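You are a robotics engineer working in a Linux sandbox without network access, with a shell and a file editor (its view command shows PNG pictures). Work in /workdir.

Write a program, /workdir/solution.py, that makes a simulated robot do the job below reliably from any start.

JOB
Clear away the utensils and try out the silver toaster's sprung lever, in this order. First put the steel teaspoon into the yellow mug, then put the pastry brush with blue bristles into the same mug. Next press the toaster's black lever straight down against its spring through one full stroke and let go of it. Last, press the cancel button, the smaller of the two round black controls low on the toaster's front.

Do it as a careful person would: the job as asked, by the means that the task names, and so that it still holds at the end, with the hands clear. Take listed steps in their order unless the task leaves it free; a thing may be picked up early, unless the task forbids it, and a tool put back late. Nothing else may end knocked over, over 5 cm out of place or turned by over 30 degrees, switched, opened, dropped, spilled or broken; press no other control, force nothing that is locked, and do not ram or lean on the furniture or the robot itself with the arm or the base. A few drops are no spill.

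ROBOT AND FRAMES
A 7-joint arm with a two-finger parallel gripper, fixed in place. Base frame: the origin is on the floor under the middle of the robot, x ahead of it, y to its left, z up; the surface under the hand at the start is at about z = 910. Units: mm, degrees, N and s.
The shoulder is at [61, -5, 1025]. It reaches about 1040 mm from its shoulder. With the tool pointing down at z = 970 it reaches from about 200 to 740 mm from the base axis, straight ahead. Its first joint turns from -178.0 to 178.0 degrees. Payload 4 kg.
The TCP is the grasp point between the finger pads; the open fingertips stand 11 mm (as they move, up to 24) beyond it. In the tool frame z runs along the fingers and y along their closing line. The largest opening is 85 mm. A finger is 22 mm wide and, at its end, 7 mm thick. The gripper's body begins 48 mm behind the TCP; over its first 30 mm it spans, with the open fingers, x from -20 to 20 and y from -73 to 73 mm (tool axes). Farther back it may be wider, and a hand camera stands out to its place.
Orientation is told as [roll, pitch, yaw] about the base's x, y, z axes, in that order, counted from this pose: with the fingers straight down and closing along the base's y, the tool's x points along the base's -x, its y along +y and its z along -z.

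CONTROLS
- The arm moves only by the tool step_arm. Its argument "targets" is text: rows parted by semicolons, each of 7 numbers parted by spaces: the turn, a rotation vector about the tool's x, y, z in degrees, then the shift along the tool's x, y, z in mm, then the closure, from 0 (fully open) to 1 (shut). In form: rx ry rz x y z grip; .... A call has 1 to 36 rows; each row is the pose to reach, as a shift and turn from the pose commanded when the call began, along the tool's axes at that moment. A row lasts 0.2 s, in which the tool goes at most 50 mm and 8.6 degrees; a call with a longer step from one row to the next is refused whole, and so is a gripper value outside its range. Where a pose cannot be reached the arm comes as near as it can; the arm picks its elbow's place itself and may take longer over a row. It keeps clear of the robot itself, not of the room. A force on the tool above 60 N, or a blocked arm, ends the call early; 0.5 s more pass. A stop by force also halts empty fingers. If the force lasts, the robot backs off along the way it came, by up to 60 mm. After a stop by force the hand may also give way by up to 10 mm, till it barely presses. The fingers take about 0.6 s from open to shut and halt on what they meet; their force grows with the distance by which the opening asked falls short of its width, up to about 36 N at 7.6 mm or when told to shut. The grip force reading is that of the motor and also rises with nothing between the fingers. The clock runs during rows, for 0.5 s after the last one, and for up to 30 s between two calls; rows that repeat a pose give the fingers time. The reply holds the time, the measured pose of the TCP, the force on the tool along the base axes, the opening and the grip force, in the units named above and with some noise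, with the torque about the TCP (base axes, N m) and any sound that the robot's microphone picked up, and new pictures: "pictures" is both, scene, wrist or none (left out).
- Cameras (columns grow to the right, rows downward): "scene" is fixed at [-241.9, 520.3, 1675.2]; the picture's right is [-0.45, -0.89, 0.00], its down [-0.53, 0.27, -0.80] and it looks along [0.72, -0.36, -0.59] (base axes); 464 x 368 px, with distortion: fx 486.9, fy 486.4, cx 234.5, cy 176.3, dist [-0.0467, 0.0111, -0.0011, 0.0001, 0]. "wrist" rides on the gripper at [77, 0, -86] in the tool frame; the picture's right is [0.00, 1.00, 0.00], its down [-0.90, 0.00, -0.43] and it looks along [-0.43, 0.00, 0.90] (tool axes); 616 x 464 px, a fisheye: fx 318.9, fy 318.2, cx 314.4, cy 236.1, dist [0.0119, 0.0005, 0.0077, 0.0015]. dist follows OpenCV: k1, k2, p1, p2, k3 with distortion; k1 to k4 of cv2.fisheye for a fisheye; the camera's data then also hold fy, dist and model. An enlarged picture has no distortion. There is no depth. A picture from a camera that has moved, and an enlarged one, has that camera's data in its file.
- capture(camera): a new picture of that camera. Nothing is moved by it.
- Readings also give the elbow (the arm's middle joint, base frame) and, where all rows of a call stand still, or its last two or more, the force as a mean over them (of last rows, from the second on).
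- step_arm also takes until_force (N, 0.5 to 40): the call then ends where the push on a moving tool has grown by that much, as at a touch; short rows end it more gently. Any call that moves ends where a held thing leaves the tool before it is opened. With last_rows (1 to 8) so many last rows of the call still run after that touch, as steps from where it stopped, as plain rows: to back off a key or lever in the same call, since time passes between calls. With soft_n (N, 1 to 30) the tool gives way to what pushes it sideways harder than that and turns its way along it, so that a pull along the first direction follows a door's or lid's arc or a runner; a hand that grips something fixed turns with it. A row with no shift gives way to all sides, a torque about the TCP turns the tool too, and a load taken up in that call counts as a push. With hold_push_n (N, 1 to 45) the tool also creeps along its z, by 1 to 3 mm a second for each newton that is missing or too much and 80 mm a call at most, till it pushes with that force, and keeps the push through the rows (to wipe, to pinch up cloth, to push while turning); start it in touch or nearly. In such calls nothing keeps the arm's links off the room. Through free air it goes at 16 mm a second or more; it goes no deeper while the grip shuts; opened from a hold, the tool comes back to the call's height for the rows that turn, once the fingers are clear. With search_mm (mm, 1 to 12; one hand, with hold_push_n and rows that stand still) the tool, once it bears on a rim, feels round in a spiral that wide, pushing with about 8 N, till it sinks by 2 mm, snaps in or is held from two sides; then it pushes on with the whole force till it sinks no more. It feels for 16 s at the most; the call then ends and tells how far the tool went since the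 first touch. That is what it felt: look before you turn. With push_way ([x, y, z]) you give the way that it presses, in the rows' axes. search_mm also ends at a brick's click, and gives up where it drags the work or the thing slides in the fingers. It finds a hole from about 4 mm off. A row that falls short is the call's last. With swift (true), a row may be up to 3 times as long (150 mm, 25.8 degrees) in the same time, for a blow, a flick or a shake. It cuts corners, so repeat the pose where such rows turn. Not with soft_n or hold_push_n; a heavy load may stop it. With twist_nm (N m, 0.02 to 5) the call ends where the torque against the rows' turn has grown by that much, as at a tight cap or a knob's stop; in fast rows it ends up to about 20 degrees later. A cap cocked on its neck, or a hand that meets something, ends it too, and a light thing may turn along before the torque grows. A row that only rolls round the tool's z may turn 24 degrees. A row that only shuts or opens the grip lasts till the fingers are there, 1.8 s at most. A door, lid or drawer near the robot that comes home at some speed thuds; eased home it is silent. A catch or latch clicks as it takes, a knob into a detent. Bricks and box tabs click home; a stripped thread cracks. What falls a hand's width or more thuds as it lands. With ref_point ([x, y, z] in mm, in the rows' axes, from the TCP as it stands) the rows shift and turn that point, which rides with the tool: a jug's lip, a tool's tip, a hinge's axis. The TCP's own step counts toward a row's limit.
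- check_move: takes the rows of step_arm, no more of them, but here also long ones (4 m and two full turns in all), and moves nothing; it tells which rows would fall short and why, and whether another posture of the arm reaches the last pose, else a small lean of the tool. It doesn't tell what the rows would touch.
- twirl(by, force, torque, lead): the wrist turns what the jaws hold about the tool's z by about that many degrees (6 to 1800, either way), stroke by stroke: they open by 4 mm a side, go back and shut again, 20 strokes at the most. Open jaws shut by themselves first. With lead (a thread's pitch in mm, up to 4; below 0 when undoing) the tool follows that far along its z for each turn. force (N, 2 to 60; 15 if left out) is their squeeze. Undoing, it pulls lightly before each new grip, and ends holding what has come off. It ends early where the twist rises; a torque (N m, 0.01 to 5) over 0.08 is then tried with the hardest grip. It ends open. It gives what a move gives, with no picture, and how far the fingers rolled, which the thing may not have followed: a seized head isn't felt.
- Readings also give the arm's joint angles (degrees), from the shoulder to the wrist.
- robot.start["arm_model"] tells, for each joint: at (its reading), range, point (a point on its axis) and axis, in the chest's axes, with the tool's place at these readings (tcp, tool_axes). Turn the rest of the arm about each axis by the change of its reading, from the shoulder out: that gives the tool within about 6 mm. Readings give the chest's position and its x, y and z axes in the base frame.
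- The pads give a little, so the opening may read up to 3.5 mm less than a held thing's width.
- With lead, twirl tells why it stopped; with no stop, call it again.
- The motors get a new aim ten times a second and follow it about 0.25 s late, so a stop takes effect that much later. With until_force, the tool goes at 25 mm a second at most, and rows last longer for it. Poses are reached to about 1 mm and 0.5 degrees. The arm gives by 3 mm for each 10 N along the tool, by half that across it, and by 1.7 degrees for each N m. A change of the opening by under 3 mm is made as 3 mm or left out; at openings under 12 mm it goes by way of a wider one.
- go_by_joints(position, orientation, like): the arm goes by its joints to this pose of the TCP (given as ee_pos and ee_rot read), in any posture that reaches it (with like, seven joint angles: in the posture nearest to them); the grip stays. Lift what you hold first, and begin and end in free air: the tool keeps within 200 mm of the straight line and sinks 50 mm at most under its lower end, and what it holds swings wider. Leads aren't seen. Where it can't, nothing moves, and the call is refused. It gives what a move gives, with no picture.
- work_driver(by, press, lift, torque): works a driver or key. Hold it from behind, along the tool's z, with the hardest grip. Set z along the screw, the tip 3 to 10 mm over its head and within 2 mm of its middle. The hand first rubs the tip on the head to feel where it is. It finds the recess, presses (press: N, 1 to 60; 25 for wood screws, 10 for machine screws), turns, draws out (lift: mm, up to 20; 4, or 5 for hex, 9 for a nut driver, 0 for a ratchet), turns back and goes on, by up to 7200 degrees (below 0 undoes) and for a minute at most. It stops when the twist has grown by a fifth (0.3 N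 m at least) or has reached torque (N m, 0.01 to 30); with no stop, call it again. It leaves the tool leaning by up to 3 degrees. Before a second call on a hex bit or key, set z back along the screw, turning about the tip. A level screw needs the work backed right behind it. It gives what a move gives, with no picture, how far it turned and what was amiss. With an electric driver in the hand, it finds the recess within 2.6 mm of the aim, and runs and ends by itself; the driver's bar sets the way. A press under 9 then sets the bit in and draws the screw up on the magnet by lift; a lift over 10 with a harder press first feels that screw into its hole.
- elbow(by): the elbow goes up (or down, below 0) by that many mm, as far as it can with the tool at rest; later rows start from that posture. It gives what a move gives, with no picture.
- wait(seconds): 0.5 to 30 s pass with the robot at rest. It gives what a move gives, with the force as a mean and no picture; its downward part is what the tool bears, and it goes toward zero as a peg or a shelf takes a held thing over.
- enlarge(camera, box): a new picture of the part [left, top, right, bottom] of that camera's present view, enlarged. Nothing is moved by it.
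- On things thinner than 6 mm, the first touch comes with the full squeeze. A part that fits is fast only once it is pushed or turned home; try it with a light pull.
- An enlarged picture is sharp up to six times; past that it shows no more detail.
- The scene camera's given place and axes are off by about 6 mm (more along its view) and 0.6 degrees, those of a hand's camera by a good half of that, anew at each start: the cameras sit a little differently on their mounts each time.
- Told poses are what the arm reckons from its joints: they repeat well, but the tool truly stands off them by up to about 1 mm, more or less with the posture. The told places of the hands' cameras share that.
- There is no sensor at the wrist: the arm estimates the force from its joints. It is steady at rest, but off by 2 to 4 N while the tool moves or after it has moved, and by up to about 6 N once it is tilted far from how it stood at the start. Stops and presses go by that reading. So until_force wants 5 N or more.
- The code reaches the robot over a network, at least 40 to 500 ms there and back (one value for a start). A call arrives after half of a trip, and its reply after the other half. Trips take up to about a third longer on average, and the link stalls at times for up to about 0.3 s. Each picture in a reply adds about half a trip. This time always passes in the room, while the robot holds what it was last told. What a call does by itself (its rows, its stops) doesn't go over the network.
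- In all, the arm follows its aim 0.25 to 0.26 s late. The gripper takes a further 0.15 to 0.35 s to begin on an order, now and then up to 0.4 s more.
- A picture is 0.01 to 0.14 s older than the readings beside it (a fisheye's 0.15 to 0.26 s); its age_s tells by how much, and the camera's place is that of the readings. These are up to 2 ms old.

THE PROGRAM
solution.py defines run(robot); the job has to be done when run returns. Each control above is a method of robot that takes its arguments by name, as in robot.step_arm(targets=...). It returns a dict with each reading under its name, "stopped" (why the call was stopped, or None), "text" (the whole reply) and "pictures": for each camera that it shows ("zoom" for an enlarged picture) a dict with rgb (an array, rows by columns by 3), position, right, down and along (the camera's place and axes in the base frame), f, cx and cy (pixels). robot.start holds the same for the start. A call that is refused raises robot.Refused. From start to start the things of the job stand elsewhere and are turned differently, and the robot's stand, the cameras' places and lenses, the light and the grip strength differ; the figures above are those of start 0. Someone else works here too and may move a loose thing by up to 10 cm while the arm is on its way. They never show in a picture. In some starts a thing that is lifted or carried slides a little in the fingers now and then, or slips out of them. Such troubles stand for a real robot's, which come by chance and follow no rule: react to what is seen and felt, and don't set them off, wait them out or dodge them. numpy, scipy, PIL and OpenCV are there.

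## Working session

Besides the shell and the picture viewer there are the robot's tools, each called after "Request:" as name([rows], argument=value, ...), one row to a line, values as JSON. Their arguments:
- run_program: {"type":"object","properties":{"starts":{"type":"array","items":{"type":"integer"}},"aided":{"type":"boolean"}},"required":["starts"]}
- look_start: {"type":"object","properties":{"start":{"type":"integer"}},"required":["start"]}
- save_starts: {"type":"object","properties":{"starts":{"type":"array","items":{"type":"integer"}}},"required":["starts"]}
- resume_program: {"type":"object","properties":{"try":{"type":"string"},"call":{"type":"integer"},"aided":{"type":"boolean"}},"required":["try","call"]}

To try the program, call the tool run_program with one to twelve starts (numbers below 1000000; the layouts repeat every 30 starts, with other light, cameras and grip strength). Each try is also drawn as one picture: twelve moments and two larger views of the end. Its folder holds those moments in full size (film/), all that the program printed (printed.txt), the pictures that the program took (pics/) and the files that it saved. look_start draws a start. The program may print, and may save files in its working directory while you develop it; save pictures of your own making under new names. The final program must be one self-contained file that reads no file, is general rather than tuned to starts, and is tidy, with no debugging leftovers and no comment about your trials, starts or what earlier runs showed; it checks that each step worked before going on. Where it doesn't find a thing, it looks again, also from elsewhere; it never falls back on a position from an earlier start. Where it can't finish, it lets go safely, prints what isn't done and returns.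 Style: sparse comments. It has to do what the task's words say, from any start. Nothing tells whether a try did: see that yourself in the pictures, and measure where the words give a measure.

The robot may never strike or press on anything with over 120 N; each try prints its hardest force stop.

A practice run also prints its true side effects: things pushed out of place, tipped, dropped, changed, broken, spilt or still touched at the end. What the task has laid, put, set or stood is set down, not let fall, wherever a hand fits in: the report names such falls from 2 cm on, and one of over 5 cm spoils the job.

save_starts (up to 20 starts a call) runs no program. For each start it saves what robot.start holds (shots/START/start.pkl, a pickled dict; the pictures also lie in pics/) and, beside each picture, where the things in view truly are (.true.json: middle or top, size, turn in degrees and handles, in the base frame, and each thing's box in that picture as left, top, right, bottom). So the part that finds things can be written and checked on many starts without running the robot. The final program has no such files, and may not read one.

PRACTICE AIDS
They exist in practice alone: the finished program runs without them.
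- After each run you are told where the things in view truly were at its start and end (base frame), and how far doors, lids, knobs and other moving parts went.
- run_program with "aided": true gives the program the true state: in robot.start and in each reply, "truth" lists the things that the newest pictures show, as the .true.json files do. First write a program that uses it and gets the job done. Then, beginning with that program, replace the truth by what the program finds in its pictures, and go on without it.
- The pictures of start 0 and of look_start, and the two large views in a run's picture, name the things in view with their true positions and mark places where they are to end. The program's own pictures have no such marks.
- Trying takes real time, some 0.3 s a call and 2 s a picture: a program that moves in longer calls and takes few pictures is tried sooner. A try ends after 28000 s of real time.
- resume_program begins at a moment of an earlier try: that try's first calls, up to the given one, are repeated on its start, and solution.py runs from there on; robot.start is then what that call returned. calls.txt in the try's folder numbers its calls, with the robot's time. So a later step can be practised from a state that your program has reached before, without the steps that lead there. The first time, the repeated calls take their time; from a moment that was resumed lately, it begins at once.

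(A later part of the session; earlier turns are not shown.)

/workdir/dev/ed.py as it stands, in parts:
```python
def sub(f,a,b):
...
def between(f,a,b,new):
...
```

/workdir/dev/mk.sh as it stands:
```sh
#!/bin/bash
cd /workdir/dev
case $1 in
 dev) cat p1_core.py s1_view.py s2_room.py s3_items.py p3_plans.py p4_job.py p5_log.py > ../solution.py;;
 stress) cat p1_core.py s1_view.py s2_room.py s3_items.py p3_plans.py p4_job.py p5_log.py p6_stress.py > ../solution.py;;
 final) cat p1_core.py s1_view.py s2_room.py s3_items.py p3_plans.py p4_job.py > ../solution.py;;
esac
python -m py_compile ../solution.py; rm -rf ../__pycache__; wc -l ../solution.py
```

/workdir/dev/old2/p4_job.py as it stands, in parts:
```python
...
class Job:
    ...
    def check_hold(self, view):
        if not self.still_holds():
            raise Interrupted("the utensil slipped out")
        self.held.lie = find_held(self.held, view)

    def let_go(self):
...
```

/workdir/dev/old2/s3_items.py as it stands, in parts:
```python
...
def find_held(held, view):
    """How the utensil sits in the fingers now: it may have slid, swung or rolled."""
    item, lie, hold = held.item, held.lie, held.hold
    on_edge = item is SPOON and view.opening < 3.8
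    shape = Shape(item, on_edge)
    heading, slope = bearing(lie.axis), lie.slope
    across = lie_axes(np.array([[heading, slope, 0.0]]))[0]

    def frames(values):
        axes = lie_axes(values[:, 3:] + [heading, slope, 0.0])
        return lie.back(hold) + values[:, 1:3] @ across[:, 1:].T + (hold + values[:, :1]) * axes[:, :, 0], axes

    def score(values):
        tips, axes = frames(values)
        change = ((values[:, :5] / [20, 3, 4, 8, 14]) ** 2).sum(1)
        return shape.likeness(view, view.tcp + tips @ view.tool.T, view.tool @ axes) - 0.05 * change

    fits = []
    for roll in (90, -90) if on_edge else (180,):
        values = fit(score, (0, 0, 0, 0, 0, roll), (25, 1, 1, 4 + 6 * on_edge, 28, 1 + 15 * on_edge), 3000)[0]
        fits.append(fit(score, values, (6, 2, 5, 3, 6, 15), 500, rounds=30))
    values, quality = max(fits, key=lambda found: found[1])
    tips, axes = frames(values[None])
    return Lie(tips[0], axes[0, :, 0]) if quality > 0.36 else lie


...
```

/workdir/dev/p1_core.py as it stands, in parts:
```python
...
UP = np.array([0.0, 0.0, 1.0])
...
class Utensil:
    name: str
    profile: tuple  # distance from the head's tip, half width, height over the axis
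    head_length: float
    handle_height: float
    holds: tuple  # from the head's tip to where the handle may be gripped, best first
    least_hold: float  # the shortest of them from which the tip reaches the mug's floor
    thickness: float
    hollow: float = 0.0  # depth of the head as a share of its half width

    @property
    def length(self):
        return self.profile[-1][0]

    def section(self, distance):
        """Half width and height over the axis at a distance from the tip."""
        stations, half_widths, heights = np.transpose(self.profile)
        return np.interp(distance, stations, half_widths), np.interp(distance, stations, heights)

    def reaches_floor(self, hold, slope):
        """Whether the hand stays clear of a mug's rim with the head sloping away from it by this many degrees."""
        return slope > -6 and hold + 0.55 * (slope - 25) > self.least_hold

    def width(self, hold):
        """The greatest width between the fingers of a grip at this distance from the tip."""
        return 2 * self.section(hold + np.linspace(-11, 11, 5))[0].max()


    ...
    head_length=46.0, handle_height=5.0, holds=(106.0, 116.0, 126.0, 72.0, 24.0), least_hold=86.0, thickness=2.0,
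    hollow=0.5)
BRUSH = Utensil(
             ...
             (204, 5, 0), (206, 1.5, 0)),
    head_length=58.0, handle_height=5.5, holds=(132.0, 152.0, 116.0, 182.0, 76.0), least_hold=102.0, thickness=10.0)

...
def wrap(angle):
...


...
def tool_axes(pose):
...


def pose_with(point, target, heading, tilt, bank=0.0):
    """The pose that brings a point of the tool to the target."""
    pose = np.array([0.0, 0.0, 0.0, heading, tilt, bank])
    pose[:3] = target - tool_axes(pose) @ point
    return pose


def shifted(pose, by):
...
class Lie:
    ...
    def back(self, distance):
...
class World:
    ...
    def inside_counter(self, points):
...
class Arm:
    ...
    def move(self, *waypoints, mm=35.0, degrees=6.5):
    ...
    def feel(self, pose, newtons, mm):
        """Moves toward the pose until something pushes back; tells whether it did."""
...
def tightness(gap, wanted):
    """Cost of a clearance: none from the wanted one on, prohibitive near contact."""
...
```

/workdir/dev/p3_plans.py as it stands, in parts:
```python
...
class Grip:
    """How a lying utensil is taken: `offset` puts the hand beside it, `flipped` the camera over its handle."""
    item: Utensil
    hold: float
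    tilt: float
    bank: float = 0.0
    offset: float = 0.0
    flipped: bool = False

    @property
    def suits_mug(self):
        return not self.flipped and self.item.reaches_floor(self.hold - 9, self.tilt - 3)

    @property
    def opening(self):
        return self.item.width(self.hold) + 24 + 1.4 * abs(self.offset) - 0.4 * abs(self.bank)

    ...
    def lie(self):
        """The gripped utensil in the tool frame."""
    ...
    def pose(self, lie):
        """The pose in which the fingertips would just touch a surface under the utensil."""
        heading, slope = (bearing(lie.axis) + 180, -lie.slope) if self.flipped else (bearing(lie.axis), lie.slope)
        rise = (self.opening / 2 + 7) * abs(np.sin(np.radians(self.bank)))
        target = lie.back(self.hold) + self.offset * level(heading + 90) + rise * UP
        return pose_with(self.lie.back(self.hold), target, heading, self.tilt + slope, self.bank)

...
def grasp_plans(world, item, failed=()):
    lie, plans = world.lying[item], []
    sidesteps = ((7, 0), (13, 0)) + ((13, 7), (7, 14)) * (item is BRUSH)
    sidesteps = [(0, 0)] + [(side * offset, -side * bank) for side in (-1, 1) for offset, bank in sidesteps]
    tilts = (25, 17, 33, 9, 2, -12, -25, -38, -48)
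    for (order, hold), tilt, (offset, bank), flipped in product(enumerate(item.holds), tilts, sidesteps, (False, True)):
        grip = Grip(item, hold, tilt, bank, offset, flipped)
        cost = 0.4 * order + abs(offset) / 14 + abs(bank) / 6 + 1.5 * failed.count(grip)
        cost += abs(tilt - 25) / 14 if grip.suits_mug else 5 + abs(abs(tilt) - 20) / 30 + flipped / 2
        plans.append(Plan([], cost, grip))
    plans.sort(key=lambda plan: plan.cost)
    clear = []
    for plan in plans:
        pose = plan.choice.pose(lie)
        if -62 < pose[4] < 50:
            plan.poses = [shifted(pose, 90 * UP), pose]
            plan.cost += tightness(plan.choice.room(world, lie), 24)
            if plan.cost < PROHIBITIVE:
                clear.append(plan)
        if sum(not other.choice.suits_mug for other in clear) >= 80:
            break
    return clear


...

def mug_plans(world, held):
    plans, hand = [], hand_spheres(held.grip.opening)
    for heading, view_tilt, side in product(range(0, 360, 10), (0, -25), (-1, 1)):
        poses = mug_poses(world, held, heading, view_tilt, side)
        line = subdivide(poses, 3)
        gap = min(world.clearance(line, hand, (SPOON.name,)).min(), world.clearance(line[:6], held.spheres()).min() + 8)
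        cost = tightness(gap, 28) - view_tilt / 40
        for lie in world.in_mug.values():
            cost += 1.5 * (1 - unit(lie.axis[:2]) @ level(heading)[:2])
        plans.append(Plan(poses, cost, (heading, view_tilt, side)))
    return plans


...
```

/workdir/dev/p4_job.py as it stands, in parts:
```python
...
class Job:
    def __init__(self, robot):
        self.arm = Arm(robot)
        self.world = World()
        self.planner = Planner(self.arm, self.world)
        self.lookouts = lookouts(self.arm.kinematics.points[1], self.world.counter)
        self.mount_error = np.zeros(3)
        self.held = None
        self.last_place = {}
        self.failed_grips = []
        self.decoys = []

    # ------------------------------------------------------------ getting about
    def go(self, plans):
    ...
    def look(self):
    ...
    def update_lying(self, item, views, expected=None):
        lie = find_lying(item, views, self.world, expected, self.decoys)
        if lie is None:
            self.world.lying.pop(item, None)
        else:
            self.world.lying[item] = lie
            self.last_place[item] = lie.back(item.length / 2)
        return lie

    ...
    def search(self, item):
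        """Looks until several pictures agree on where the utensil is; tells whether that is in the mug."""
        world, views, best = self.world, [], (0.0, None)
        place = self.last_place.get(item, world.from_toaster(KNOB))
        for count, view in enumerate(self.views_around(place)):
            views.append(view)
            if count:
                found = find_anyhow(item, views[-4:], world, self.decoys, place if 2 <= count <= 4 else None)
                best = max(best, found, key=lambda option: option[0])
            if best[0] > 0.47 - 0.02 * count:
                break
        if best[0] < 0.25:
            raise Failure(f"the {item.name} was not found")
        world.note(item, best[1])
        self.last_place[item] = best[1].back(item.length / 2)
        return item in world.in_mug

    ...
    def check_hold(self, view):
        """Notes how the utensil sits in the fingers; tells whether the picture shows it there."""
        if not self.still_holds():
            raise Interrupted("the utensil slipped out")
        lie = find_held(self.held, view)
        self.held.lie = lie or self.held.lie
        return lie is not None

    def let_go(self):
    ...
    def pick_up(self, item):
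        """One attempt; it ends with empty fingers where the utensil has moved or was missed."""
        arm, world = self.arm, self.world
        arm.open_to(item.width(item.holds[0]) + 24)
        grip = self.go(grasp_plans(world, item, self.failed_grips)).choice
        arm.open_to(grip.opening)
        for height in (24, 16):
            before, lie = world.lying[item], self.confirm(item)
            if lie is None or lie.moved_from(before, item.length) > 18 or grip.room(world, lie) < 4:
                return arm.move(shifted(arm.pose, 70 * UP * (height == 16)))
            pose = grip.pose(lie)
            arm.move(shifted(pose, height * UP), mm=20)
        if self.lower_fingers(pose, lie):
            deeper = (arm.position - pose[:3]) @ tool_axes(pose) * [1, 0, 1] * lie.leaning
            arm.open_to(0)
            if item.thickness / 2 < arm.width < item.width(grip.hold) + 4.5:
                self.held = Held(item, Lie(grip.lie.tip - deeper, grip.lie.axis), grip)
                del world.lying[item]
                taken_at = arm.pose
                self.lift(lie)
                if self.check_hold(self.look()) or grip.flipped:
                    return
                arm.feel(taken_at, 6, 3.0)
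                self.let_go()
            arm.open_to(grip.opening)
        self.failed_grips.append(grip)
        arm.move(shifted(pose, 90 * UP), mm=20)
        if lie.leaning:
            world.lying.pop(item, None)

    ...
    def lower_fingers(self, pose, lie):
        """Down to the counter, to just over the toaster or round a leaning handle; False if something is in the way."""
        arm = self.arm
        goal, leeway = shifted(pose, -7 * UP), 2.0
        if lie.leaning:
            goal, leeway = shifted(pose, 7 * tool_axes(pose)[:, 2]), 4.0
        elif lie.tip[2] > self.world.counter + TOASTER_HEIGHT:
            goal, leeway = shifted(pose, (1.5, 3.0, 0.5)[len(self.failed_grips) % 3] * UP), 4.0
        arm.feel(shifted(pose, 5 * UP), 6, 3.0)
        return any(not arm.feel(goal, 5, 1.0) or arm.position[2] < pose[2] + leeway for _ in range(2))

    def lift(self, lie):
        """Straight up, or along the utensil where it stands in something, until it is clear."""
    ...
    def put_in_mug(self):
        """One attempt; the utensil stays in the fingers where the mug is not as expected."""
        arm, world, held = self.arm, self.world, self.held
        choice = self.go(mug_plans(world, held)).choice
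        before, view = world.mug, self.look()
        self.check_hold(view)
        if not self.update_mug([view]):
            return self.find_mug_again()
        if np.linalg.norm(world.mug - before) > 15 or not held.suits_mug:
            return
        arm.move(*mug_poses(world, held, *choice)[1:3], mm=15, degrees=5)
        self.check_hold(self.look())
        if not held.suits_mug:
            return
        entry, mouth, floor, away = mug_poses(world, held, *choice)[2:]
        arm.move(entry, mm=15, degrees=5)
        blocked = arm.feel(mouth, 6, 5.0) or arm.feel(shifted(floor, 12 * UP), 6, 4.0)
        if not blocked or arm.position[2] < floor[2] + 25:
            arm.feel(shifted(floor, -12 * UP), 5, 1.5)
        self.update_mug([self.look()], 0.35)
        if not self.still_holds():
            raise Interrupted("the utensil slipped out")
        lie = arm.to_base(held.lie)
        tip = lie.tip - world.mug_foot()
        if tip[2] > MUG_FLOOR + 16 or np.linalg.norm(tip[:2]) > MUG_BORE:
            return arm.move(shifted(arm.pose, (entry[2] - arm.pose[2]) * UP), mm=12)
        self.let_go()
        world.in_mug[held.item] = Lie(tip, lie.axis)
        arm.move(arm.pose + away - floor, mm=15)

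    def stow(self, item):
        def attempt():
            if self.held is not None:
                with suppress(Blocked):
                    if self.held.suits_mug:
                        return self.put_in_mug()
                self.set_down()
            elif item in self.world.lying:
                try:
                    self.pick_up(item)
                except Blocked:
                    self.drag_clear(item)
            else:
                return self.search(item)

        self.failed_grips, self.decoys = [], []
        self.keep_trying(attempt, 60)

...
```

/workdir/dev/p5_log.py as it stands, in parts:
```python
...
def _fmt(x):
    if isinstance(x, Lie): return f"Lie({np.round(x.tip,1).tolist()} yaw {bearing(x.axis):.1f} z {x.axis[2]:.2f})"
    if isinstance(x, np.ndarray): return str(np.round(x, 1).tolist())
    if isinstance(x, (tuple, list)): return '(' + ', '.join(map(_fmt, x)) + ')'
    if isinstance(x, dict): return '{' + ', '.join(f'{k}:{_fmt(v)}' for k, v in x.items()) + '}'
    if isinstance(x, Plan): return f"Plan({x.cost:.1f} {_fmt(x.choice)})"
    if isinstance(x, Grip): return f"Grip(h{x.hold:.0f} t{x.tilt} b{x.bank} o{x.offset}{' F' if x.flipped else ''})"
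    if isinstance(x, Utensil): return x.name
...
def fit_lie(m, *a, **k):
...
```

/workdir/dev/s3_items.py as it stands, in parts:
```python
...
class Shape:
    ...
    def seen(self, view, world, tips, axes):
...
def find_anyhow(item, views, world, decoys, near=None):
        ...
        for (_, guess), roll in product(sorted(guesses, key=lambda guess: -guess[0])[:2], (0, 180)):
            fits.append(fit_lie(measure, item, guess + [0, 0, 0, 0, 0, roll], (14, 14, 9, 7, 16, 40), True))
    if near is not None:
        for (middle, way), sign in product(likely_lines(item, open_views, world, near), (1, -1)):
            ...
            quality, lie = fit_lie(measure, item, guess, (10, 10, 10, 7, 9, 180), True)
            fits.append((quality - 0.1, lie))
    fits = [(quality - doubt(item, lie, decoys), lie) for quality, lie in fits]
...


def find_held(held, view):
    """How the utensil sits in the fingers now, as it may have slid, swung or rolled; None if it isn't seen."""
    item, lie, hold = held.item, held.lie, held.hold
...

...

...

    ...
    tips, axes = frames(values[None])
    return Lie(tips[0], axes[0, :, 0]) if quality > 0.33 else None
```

```bash
cd /workdir/dev; python - <<'E'
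from ed import *
f='p1_core.py'
sub(f,'''    hollow: float = 0.0  # depth of the head as a share of its half width
''','''    hollow: float  # depth of the head as a share of its half width
    least_match: float  # other things in the pictures may look this much like it
''')
sub(f,'hollow=0.5)','hollow=0.5, least_match=0.33)')
sub(f,'least_hold=102.0, thickness=10.0)','least_hold=102.0, thickness=10.0,\n    hollow=0.0, least_match=0.2)')
f='s3_items.py'
sub(f,'''            fits.append(fit_lie(measure, item, guess + [0, 0, 0, 0, 0, roll], (14, 14, 9, 7, 16, 40), True))
''','''            quality, lie = fit_lie(measure, item, guess + [0, 0, 0, 0, 0, roll], (14, 14, 9, 7, 16, 40), True)
            fits.append((quality - 0.08, lie))
''')
sub(f,'fits.append((quality - 0.1, lie))','fits.append((quality - 0.18, lie))')
sub(f,''', as it may have slid, swung or rolled; None if it isn't seen."""''',''': it may have slid, swung or rolled."""''')
sub(f,'if quality > 0.33 else None','if quality > 0.36 else lie')
f='p3_plans.py'
sub(f,'''    bank: float = 0.0
''','')
sub(f,' - 0.4 * abs(self.bank)','')
sub(f,'''        rise = (self.opening / 2 + 7) * abs(np.sin(np.radians(self.bank)))
''','')
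sub(f,' + rise * UP','')
sub(f,'self.tilt + slope, self.bank)','self.tilt + slope)')
between(f,'    sidesteps = ((7','        cost += abs(tilt - 25)','''    tilts, offsets = (25, 17, 33, 9, 2, -12, -25, -38, -48), (0, -7, 7, -13, 13)
    for (order, hold), tilt, offset, flipped in product(enumerate(item.holds), tilts, offsets, (False, True)):
        grip = Grip(item, hold, tilt, offset, flipped)
        cost = 0.4 * order + abs(offset) / 14 + 1.5 * failed.count(grip)
''')
sub(f,'def mug_plans(world, held):','def mug_plans(world, held, failed=()):')
sub(f,'''        cost = tightness(gap, 28) - view_tilt / 40
''','''        middles = line[:6, :3] + tool_axes(line[:6]) @ held.lie.back(held.item.length / 2)
        cost = tightness(gap, 28) - view_tilt / 40 + 1.5 * np.clip(1 - world.inside_counter(middles) / 110, 0, 2).mean()
        cost += sum(abs(wrap(heading - other)) < 45 for other in failed)
''')
f='p1_core.py'
sub(f,'''def pose_with(point, target, heading, tilt, bank=0.0):''','''def pose_with(point, target, heading, tilt):''')
sub(f,'np.array([0.0, 0.0, 0.0, heading, tilt, bank])','np.array([0.0, 0.0, 0.0, heading, tilt, 0.0])')
f='p4_job.py'
sub(f,'''        """Notes how the utensil sits in the fingers; tells whether the picture shows it there."""
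''','')
sub(f,'''        lie = find_held(self.held, view)
        self.held.lie = lie or self.held.lie
        return lie is not None
''','''        self.held.lie = find_held(self.held, view)
''')
sub(f,'''                taken_at = arm.pose
                self.lift(lie)
                if self.check_hold(self.look()) or grip.flipped:
                    return
                arm.feel(taken_at, 6, 3.0)
                self.let_go()
''','''                self.lift(lie)
                return self.check_hold(self.look())
''')
sub(f,'world.lying.pop(item, None)\n\n    def confirm','del world.lying[item]\n\n    def confirm')
sub(f,'shifted(pose, 7 * tool_axes(pose)[:, 2]), 4.0','shifted(pose, 14 * tool_axes(pose)[:, 2]), 4.0')
sub(f,'if best[0] > 0.47 - 0.02 * count:','if best[0] > item.least_match + 0.02 * max(7 - count, 0):')
sub(f,'''                break
        if best[0] < 0.25:
''','''                break
        else:
''')
sub(f,'self.go(mug_plans(world, held))','self.go(mug_plans(world, held, self.failed_headings))')
sub(f,'''MUG_BORE:
            return arm.move(''','''MUG_BORE:
            self.failed_headings.append(choice[0])
            return arm.move(''')
sub(f,'''        self.failed_grips = []
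''','''        self.failed_grips = []
        self.failed_headings = []
''')
sub(f,'self.failed_grips, self.decoys = [], []','self.failed_grips, self.failed_headings, self.decoys = [], [], []')
f='p5_log.py'
sub(f,' b{x.bank}','')
E
grep -n "bank" p1_core.py p3_plans.py p4_job.py | cut -c1-140; ./mk.sh stress
```

```text
p1_core.py:3:A pose is (x, y, z, heading, tilt, bank): the hand camera's side of the tool faces `heading`,
p1_core.py:4:and the fingers point away from straight down by `tilt` toward that side and `bank` to its left.
p1_core.py:456:        heading, bank, tilt = turn.as_euler("ZXY", degrees=True)
p1_core.py:457:        return np.r_[self.position, near_heading + wrap(heading - near_heading), -tilt, bank]
2069 ../solution.py
```

Request:
run_program(starts=[45,46,47,48,49], aided=true)

```text
start 45: the program ran to its end; ended at 1249 s after 547 calls; force stops 0; side effects: none; picture: runs/023_start45/film.png
truly, at the start (base frame, mm): teaspoon middle [315.0, 538.0, 917.0], turned -24.0 degrees; mug middle [554.0, -2.0, 957.0], turned 66.0 degrees; pastry brush middle [520.0, 250.0, 1105.0], turned 0.0 degrees; toaster lever middle [521.0, 250.0, 1036.0], slid to -0.0 (shut 0.0, open 76.0); toaster browning dial middle [412.0, 220.0, 948.0], turned to 100.0 degrees (shut 0.0, open 250.0); toaster middle [552.0, 250.0, 1005.0], turned -90.0 degrees
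truly, at the end (base frame, mm): teaspoon middle [421.0, 186.0, 920.0], turned 156.0 degrees; mug middle [560.0, -8.0, 957.0], turned 56.0 degrees; pastry brush middle [561.0, -52.0, 1007.0], turned 110.0 degrees; toaster lever middle [521.0, 250.0, 1036.0], slid to -0.0 (shut 0.0, open 76.0); toaster middle [552.0, 250.0, 1005.0], turned -90.0 degrees; toaster browning dial middle [412.0, 220.0, 948.0], turned to 100.0 degrees (shut 0.0, open 250.0); toaster plug middle [788.0, 70.0, 1080.0], turned -90.0 degrees; kettle lid middle [558.0, -236.0, 1125.0], turned to -0.0 degrees (shut 0.0, open 82.0); toaster cord middle [749.0, 126.0, 943.0]; kettle middle [562.0, -263.0, 1024.0], turned -80.0 degrees; kettle base middle [557.0, -232.0, 921.0], turned -80.0 degrees; kettle switch middle [471.0, -304.0, 948.0], turned to 0.0 degrees (shut 0.0, open 14.0)
truly, parts that move: toaster lever slides from 0 (shut) to 76 (open) mm: -0 at the start, -0 to -0 on the way, -0 at the end; toaster browning dial turns from 0 (shut) to 250 (open) degrees: 100 at the start, 100 to 100 on the way, 100 at the end; kettle lid turns from 0 (shut) to 82 (open) degrees: -0 at the start, -0 to -0 on the way, -0 at the end; kettle switch turns from 0 (shut) to 14 (open) degrees: 0 at the start, 0 to 0 on the way, 0 at the end; toaster cancel button slides from 0 (shut) to 2 (open) mm: -0 at the start, -0 to -0 on the way, -0 at the end

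start 46: the program ran to its end; ended at 1108 s after 518 calls; force stops 0; side effects: none; picture: runs/023_start46/film.png
truly, at the start (base frame, mm): teaspoon middle [560.0, 374.0, 917.0], turned -113.0 degrees; mug middle [618.0, -16.0, 957.0], turned -60.0 degrees; pastry brush middle [570.0, 200.0, 1105.0], turned 0.0 degrees; toaster lever middle [571.0, 200.0, 1036.0], slid to -0.0 (shut 0.0, open 76.0); toaster cancel button middle [465.0, 230.0, 948.0], slid to -0.0 (shut 0.0, open 2.0); toaster browning dial middle [462.0, 170.0, 948.0], turned to 100.0 degrees (shut 0.0, open 250.0); toaster middle [602.0, 200.0, 1005.0], turned -90.0 degrees
truly, at the end (base frame, mm): teaspoon middle [648.0, -21.0, 975.0], turned -155.0 degrees; mug middle [640.0, -39.0, 957.0], turned -63.0 degrees; pastry brush middle [641.0, 95.0, 916.0], turned -168.0 degrees; toaster lever middle [571.0, 200.0, 1036.0], slid to -0.0 (shut 0.0, open 76.0); toaster cord middle [799.0, 76.0, 943.0]; toaster plug middle [838.0, 20.0, 1080.0], turned -90.0 degrees; toaster middle [602.0, 200.0, 1005.0], turned -90.0 degrees; toaster browning dial middle [462.0, 170.0, 948.0], turned to 100.0 degrees (shut 0.0, open 250.0); kettle base middle [607.0, -282.0, 921.0], turned -80.0 degrees; kettle lid middle [608.0, -286.0, 1125.0], turned to -0.0 degrees (shut 0.0, open 82.0); kettle middle [612.0, -313.0, 1024.0], turned -80.0 degrees
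truly, parts that move: toaster lever slides from 0 (shut) to 76 (open) mm: -0 at the start, -0 to -0 on the way, -0 at the end; toaster cancel button slides from 0 (shut) to 2 (open) mm: -0 at the start, -0 to -0 on the way, -0 at the end; toaster browning dial turns from 0 (shut) to 250 (open) degrees: 100 at the start, 100 to 100 on the way, 100 at the end; kettle lid turns from 0 (shut) to 82 (open) degrees: -0 at the start, -0 to -0 on the way, -0 at the end; kettle switch turns from 0 (shut) to 14 (open) degrees: 0 at the start, 0 to 0 on the way, 0 at the end

start 47: the program ran to its end; ended at 524 s after 246 calls; force stops 0; side effects: none; picture: runs/023_start47/film.png
truly, at the start (base frame, mm): teaspoon middle [568.0, 467.0, 917.0], turned 122.0 degrees; mug middle [427.0, 203.0, 957.0], turned 27.0 degrees; pastry brush middle [620.0, 250.0, 1105.0], turned 0.0 degrees; toaster lever middle [621.0, 250.0, 1036.0], slid to -0.0 (shut 0.0, open 76.0); toaster browning dial middle [512.0, 220.0, 948.0], turned to 100.0 degrees (shut 0.0, open 250.0); toaster middle [652.0, 250.0, 1005.0], turned -90.0 degrees
truly, at the end (base frame, mm): teaspoon middle [402.0, 215.0, 980.0], turned -31.0 degrees; mug middle [427.0, 203.0, 957.0], turned 27.0 degrees; pastry brush middle [412.0, 226.0, 1009.0], turned -85.0 degrees; toaster lever middle [621.0, 250.0, 1036.0], slid to -0.0 (shut 0.0, open 76.0); toaster cancel button middle [515.0, 280.0, 948.0], slid to -0.0 (shut 0.0, open 2.0); toaster browning dial middle [512.0, 220.0, 948.0], turned to 100.0 degrees (shut 0.0, open 250.0); toaster middle [652.0, 250.0, 1005.0], turned -90.0 degrees
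truly, parts that move: toaster lever slides from 0 (shut) to 76 (open) mm: -0 at the start, -0 to -0 on the way, -0 at the end; toaster browning dial turns from 0 (shut) to 250 (open) degrees: 100 at the start, 100 to 100 on the way, 100 at the end; kettle lid turns from 0 (shut) to 82 (open) degrees: -0 at the start, -0 to -0 on the way, -0 at the end; kettle switch turns from 0 (shut) to 14 (open) degrees: 0 at the start, 0 to 0 on the way, 0 at the end; toaster cancel button slides from 0 (shut) to 2 (open) mm: -0 at the start, -0 to -0 on the way, -0 at the end

start 48: the program ran to its end; ended at 451 s after 199 calls; force stops 0; side effects: pastry brush on the floor; picture: runs/023_start48/film.png
truly, at the start (base frame, mm): teaspoon middle [271.0, 264.0, 917.0], turned -74.0 degrees; mug middle [288.0, -241.0, 957.0], turned -2.0 degrees; pastry brush middle [570.0, 200.0, 1105.0], turned 0.0 degrees; toaster lever middle [571.0, 200.0, 1036.0], slid to -0.0 (shut 0.0, open 76.0); toaster cancel button middle [465.0, 230.0, 948.0], slid to -0.0 (shut 0.0, open 2.0); toaster browning dial middle [462.0, 170.0, 948.0], turned to 100.0 degrees (shut 0.0, open 250.0); toaster middle [602.0, 200.0, 1005.0], turned -90.0 degrees
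truly, at the end (base frame, mm): teaspoon middle [260.0, -262.0, 983.0], turned 72.0 degrees; mug middle [287.0, -238.0, 957.0], turned 1.0 degrees; toaster lever middle [571.0, 200.0, 1036.0], slid to -0.0 (shut 0.0, open 76.0); toaster browning dial middle [462.0, 170.0, 948.0], turned to 100.0 degrees (shut 0.0, open 250.0); toaster middle [602.0, 200.0, 1005.0], turned -90.0 degrees
truly, parts that move: toaster lever slides from 0 (shut) to 76 (open) mm: -0 at the start, -0 to -0 on the way, -0 at the end; toaster cancel button slides from 0 (shut) to 2 (open) mm: -0 at the start, -0 to -0 on the way, -0 at the end; toaster browning dial turns from 0 (shut) to 250 (open) degrees: 100 at the start, 100 to 100 on the way, 100 at the end; kettle lid turns from 0 (shut) to 82 (open) degrees: -0 at the start, -0 to -0 on the way, -0 at the end; kettle switch turns from 0 (shut) to 14 (open) degrees: 0 at the start, 0 to 0 on the way, 0 at the end

start 49: the program ran to its end; ended at 821 s after 400 calls; force stops 0; side effects: none; picture: runs/023_start49/film.png
truly, at the start (base frame, mm): teaspoon middle [253.0, 356.0, 917.0], turned 77.0 degrees; mug middle [278.0, -260.0, 957.0], turned 76.0 degrees; pastry brush middle [520.0, 200.0, 1105.0], turned 0.0 degrees; toaster lever middle [521.0, 200.0, 1036.0], slid to -0.0 (shut 0.0, open 76.0); toaster cancel button middle [415.0, 230.0, 948.0], slid to -0.0 (shut 0.0, open 2.0); kettle lid middle [558.0, -286.0, 1125.0], turned to -0.0 degrees (shut 0.0, open 82.0); kettle middle [562.0, -313.0, 1024.0], turned -80.0 degrees; kettle switch middle [471.0, -354.0, 948.0], turned to 0.0 degrees (shut 0.0, open 14.0); kettle base middle [557.0, -282.0, 921.0], turned -80.0 degrees; toaster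 browning dial middle [412.0, 170.0, 948.0], turned to 100.0 degrees (shut 0.0, open 250.0)
truly, at the end (base frame, mm): mug middle [278.0, -260.0, 957.0], turned 76.0 degrees; pastry brush middle [268.0, -303.0, 1012.0], turned 71.0 degrees; toaster lever middle [521.0, 200.0, 1036.0], slid to -0.0 (shut 0.0, open 76.0); toaster cancel button middle [415.0, 230.0, 948.0], slid to -0.0 (shut 0.0, open 2.0); kettle lid middle [558.0, -286.0, 1125.0], turned to -0.0 degrees (shut 0.0, open 82.0); kettle switch middle [471.0, -354.0, 948.0], turned to 0.0 degrees (shut 0.0, open 14.0); kettle middle [562.0, -313.0, 1024.0], turned -80.0 degrees; kettle base middle [557.0, -282.0, 921.0], turned -80.0 degrees; toaster browning dial middle [412.0, 170.0, 948.0], turned to 100.0 degrees (shut 0.0, open 250.0)
truly, parts that move: toaster lever slides from 0 (shut) to 76 (open) mm: -0 at the start, -0 to -0 on the way, -0 at the end; toaster cancel button slides from 0 (shut) to 2 (open) mm: -0 at the start, -0 to -0 on the way, -0 at the end; kettle lid turns from 0 (shut) to 82 (open) degrees: -0 at the start, -0 to -0 on the way, -0 at the end; kettle switch turns from 0 (shut) to 14 (open) degrees: 0 at the start, 0 to 0 on the way, 0 at the end; toaster browning dial turns from 0 (shut) to 250 (open) degrees: 100 at the start, 100 to 100 on the way, 100 at the end
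```

```bash
cd /workdir/dev; python sm.py 023
```

```text
023_start45 cpu10  S l.65 l.59  PICK h106t25 l.64 lX.50    SRCH  UNWIND [11:F43] [12:F45S0U0L33]  PICK h106t25 l.50 l.58 w=8.4 h.54  LET:edge    SRCH [17:F51S6U7L6]  PICK h116t2 l.63 l.66  PICK h116t2o7 l.67 l.68  PICK h116t2o13 l.66 l.69 w=9.3 !held_thing_left_the_tool  REC    SRCH [25:F56S5U6L6]  PICK h116t2o-7 l.67 l.71 w=9.3 !held_thing_left_the_tool  REC    SRCH [29:F55S7U8L7]  PICK h106t9 l.57 l.52 w=2.7 h.60  LET:tedge    SRCH [34:F36S5U4L3] [35:F48S6U4L64]  PICK noreach !o_clear_way_for_the_hand  DRAG_CLEAR l.63 w=0.0    SRCH [38:F64S6U4L5]  PICK h106t25 l.62 l.67 w=8.4 h.76  LET:tedge    SRCH [43:S4U5L4] [44:S5U9L41] [45:S6U9L37] [46:S7U6L52] [47:F54S8U7L4]  PICK h106t17 l.46 lX.39    SRCH [51:F33] [52:F31] [53:F12S12U12L46] [54:S12U12L44] [55:F19S9U11L19]  PICK h116t25 lX.21    SRCH [58:F15S6U6L4] [59:F47S6U4L42]  PICK h106t25 lX.39    SRCH  UNWIND [62:F21] [63:F46]  PICK noreach !o_clear_way_for_the_hand  DRAG_CLEAR lX.08    SRCH [66:] [67:L39] [68:L47] [69:L39] [70:S8U6L6] [71:S5U5L7] [72:F36S6U4L4]  PICK h106t17 lX.42    SRCH [75:] [76:S11U14L53]  PICK h116t25 lX.01    SRCH [79:F18S5U5L4] [80:F45S7U5L37]  PICK h106t17 lX.37  PICK:b h132t25 l.66 l.55 w=16.5 h.59  LET:wall    SRCH [86:F72S2U2L4]  PICK:b noreach !o_clear_way_for_the_hand  DRAG_CLEAR l.88 w=0.0    SRCH [89:F73S2U1L5]  PICK:b h152t25 l.84 l.81 w=17.1 h.57  LET:tedge    SRCH [94:F82S1U1L4]  PICK:b h152t25 l.84 l.80 w=16.8 h.60  LET:top    SRCH [99:F68S2U1L1]  PICK:b h132t25 l.82 l.77 w=16.5 h.62  LET:top    SRCH [104:F73S2U2L1]  PICK:b h132t25o-7 l.82 l.70 w=17.1 h.63  LET:tedge  SRCH [109:F76S2U1L2]  PICK:b noreach !o_clear_way_for_the_hand  DRAG_CLEAR l.88 w=0.0  SRCH [112:F73S2U1L6]  PICK:b noreach !o_clear_way_for_the_hand  DRAG_CLEAR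 l.88 w=0.0  SRCH [115:F85S2U1L4]  PICK:b h182t25o-13 l.82 l.66 w=18.0 h.46  MUG h.46 m.84 h.46  SRCH [123:S41U13L14] 
023_start46 cpu12  S l.53 l.54  PICK h106t17F l.68 l.49 w=8.6 h.15  SET  PICK h106t25 l.62 l.76 w=8.6 h.51  LET:edge    SRCH [15:F58S5U8L15]  PICK h106t25 l.55 l.66 w=9.0 h.64  LET:edge    SRCH [20:F49S3U4L16]  PICK h24t9o13F l.63  PICK h106t9 l.57 l.55 w=9.0 !the_utensil_slipped_out  REC    SRCH [26:F58S4U5L28]  PICK h106t9 l.55  PICK h106t2 l.57 l.57 w=9.0 h.55  LET:rim    SRCH [32:F38S37U35L59]  PICK h116t25 l.60 l.70 w=9.0 h.55  LET:rim    SRCH [37:F36S25U37L59]  PICK h106t25 l.71 l.76 w=8.2 h.57  LET:rim  SRCH [42:F36S27U25L56]  PICK h116t25 l.59 l.64 w=8.6 h.52  MUG h.56 m.80 h.49  SRCH [50:F36S47U39L14]  PICK:b h132t25 l.63 l.54 w=16.4 h.58  LET:edge    SRCH [55:F82S2U5L6]  PICK:b h182t33 l.65 l.55  PICK:b h182t-38o-13F l.76 l.66 w=13.3 h.25  SET !held_thing_left_the_tool  REC    SRCH [62:F84S0U0L4]  PICK:b h132t25 l.85 l.75 w=16.8 h.56  LET:wall    SRCH [67:F71S0U0L3]  PICK:b h152t25o-7 l.80 l.74 w=17.2 h.52  LET:wall    SRCH [72:F66S1U1L1]  PICK:b h132t25o-13 l.74 l.70 w=12.9 h.22  LET:edge    SRCH [77:F85S2U2L5]  PICK:b h132t25 l.82 l.76 w=16.8 h.59  LET:edge  SRCH [82:F89S3U3L17]  PICK:b h182t33o13 l.81 l.79  PICK:b h182t-38o-13F l.77 l.62 w=17.9 h.15  SET  PICK:b h132t25 l.87  PICK:b h132t25 l.85 l.80 w=16.4 h.59  MUG h.62 m.49 h.60  MUG h.61 m.46 h.59  MUG h.62 m.47 h.60  MUG h.62 m.45 h.59  MUG h.62 m.43 h.61  MUG h.61 m.43 h.58  MUG h.61 m.40 h.57  MUG h.60 m.41 !held_thing_left_the_tool  REC  SRCH [115:F25S9U5L23] [116:F15S4U3L73]  PICK:b h116t-48o7 l.78 l.73 w=18.3 h.21  SET noreach !o_clear_way_for_the_hand  GIVEUP:there is no clear way for the hand 
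023_start47 cpu8  S l.53 l.53  PICK h106t17o13 l.65 l.75 w=8.3 h.56  LET:edge    SRCH [12:S32U33L9] [13:S44U38L34]  PICK:b h132t25 l.66 l.57 w=16.4 h.60  LET:wall    SRCH [18:F87]  PICK:b h132t2o13 l.83 l.62 w=16.9 h.48  LET:tedge    SRCH [23:F75]  PICK:b noreach !o_clear_way_for_the_hand  DRAG_CLEAR l.88 w=0.0    SRCH [26:F88]  PICK:b h132t25 l.84 l.77 w=16.4 h.59  LET:wall    SRCH [31:F70]  PICK:b noreach !o_clear_way_for_the_hand  DRAG_CLEAR l.77 w=0.0    SRCH [34:F78]  PICK:b h152t25 l.85 l.79 w=16.9 h.61  LET:top    SRCH [39:F62]  PICK:b h152t25 l.72 l.70 w=17.2 h.65  LET:wall  SRCH [44:F87]  PICK:b h132t2o13 l.83 l.62 w=16.9 h.48  MUG h.48 m.53 h.49  MUG h.50 m.54 h.52  SRCH [55:S34U15L12] 
023_start48 cpu6  S l.64 l.59  PICK h106t25 l.72 l.77 w=8.4 h.69  LET:rim    SRCH  UNWIND [12:S38U41L64]  PICK h126t9 l.63 l.62 w=8.8 h.40  LET:rim    SRCH [17:S45U27L17]  PICK:b h132t25 l.65 l.58 w=16.8 h.61  LET:edge    SRCH [22:F78S3U3L6]  PICK:b h132t25 l.82 l.76 w=16.4 h.60  LET:edge    SRCH [27:F72S2U3L6]  PICK:b h132t25 l.84 l.79 w=16.4 h.61  LET:edge    SRCH [32:F74S3U2L37]  PICK:b h152t25 l.80 l.78 w=17.2 h.60  LET:edge    SRCH [37:S1U2L1] [38:S1U1L0] [39:S1U1L1] [40:S1U2L1] [41:S1U2L1] [42:S1U2L1] [43:S1U1L2] [44:S1U2L1] [45:S1U2L3] [46:S1U1L1] [47:] [48:] !stry_brush_was_not_found  GIVEUP:the pastry brush was not found 
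023_start49 cpu7  S l.66 l.62  PICK h106t17 l.67 l.72 w=8.5 h.62  LET:edge    SRCH [12:F60S9U12L21]  PICK h126t33o13 l.69 l.74 w=9.2 !held_thing_left_the_tool  REC    SRCH [16:F64S8U8L10]  PICK  UNWIND h126t33o13 l.66 l.61 w=9.2 h.65 !held_thing_left_the_tool  REC    SRCH [21:F60S7U8L48]  PICK h106t25o13 l.67 l.69 w=8.5 !held_thing_left_the_tool  REC    SRCH [25:F69S23U21L38]  PICK h106t25 l.68 l.73 w=8.5 h.67  LET:edge    SRCH [30:F65S7U9L31]  PICK h106t25 l.70 l.69 w=8.5 h.68 !held_thing_left_the_tool  REC    SRCH [35:F40S19U21L47] [36:F58S22U25L48]  PICK h116t2 l.66 l.58 w=8.7 h.66  LET:edge  SRCH [41:F49S12U6L30]  PICK h106t25 l.64 l.72 w=8.7 h.60  MUG h.62 m.65 h.57  SRCH [49:F32S39U47L14]  PICK:b h132t25 l.70 l.59 w=16.3 h.59  LET:wall    SRCH [54:F89]  PICK:b h182t25 l.84 l.71 w=17.7 h.56  LET:tedge    SRCH [59:F86]  PICK:b h182t25o7 l.78 l.66 w=18.4 h.52  LET:top    SRCH [64:F68]  PICK:b h132t25 l.76 l.75 w=16.8 h.64  LET:rim    SRCH  UNWIND [69:F8S19U16L77]  PICK:b h182t25 l.85 l.86 w=17.7 h.49 !held_thing_left_the_tool  REC  SRCH [74:F89S1U1L1]  PICK:b h132t17 l.84 l.76 w=16.8 !held_thing_left_the_tool  REC  SRCH [78:F88S1U1L1]  PICK:b h132t17 l.85 l.76 w=16.8 h.60  MUG h.61 m.75 h.62  SRCH [86:S43U14L20] 
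```

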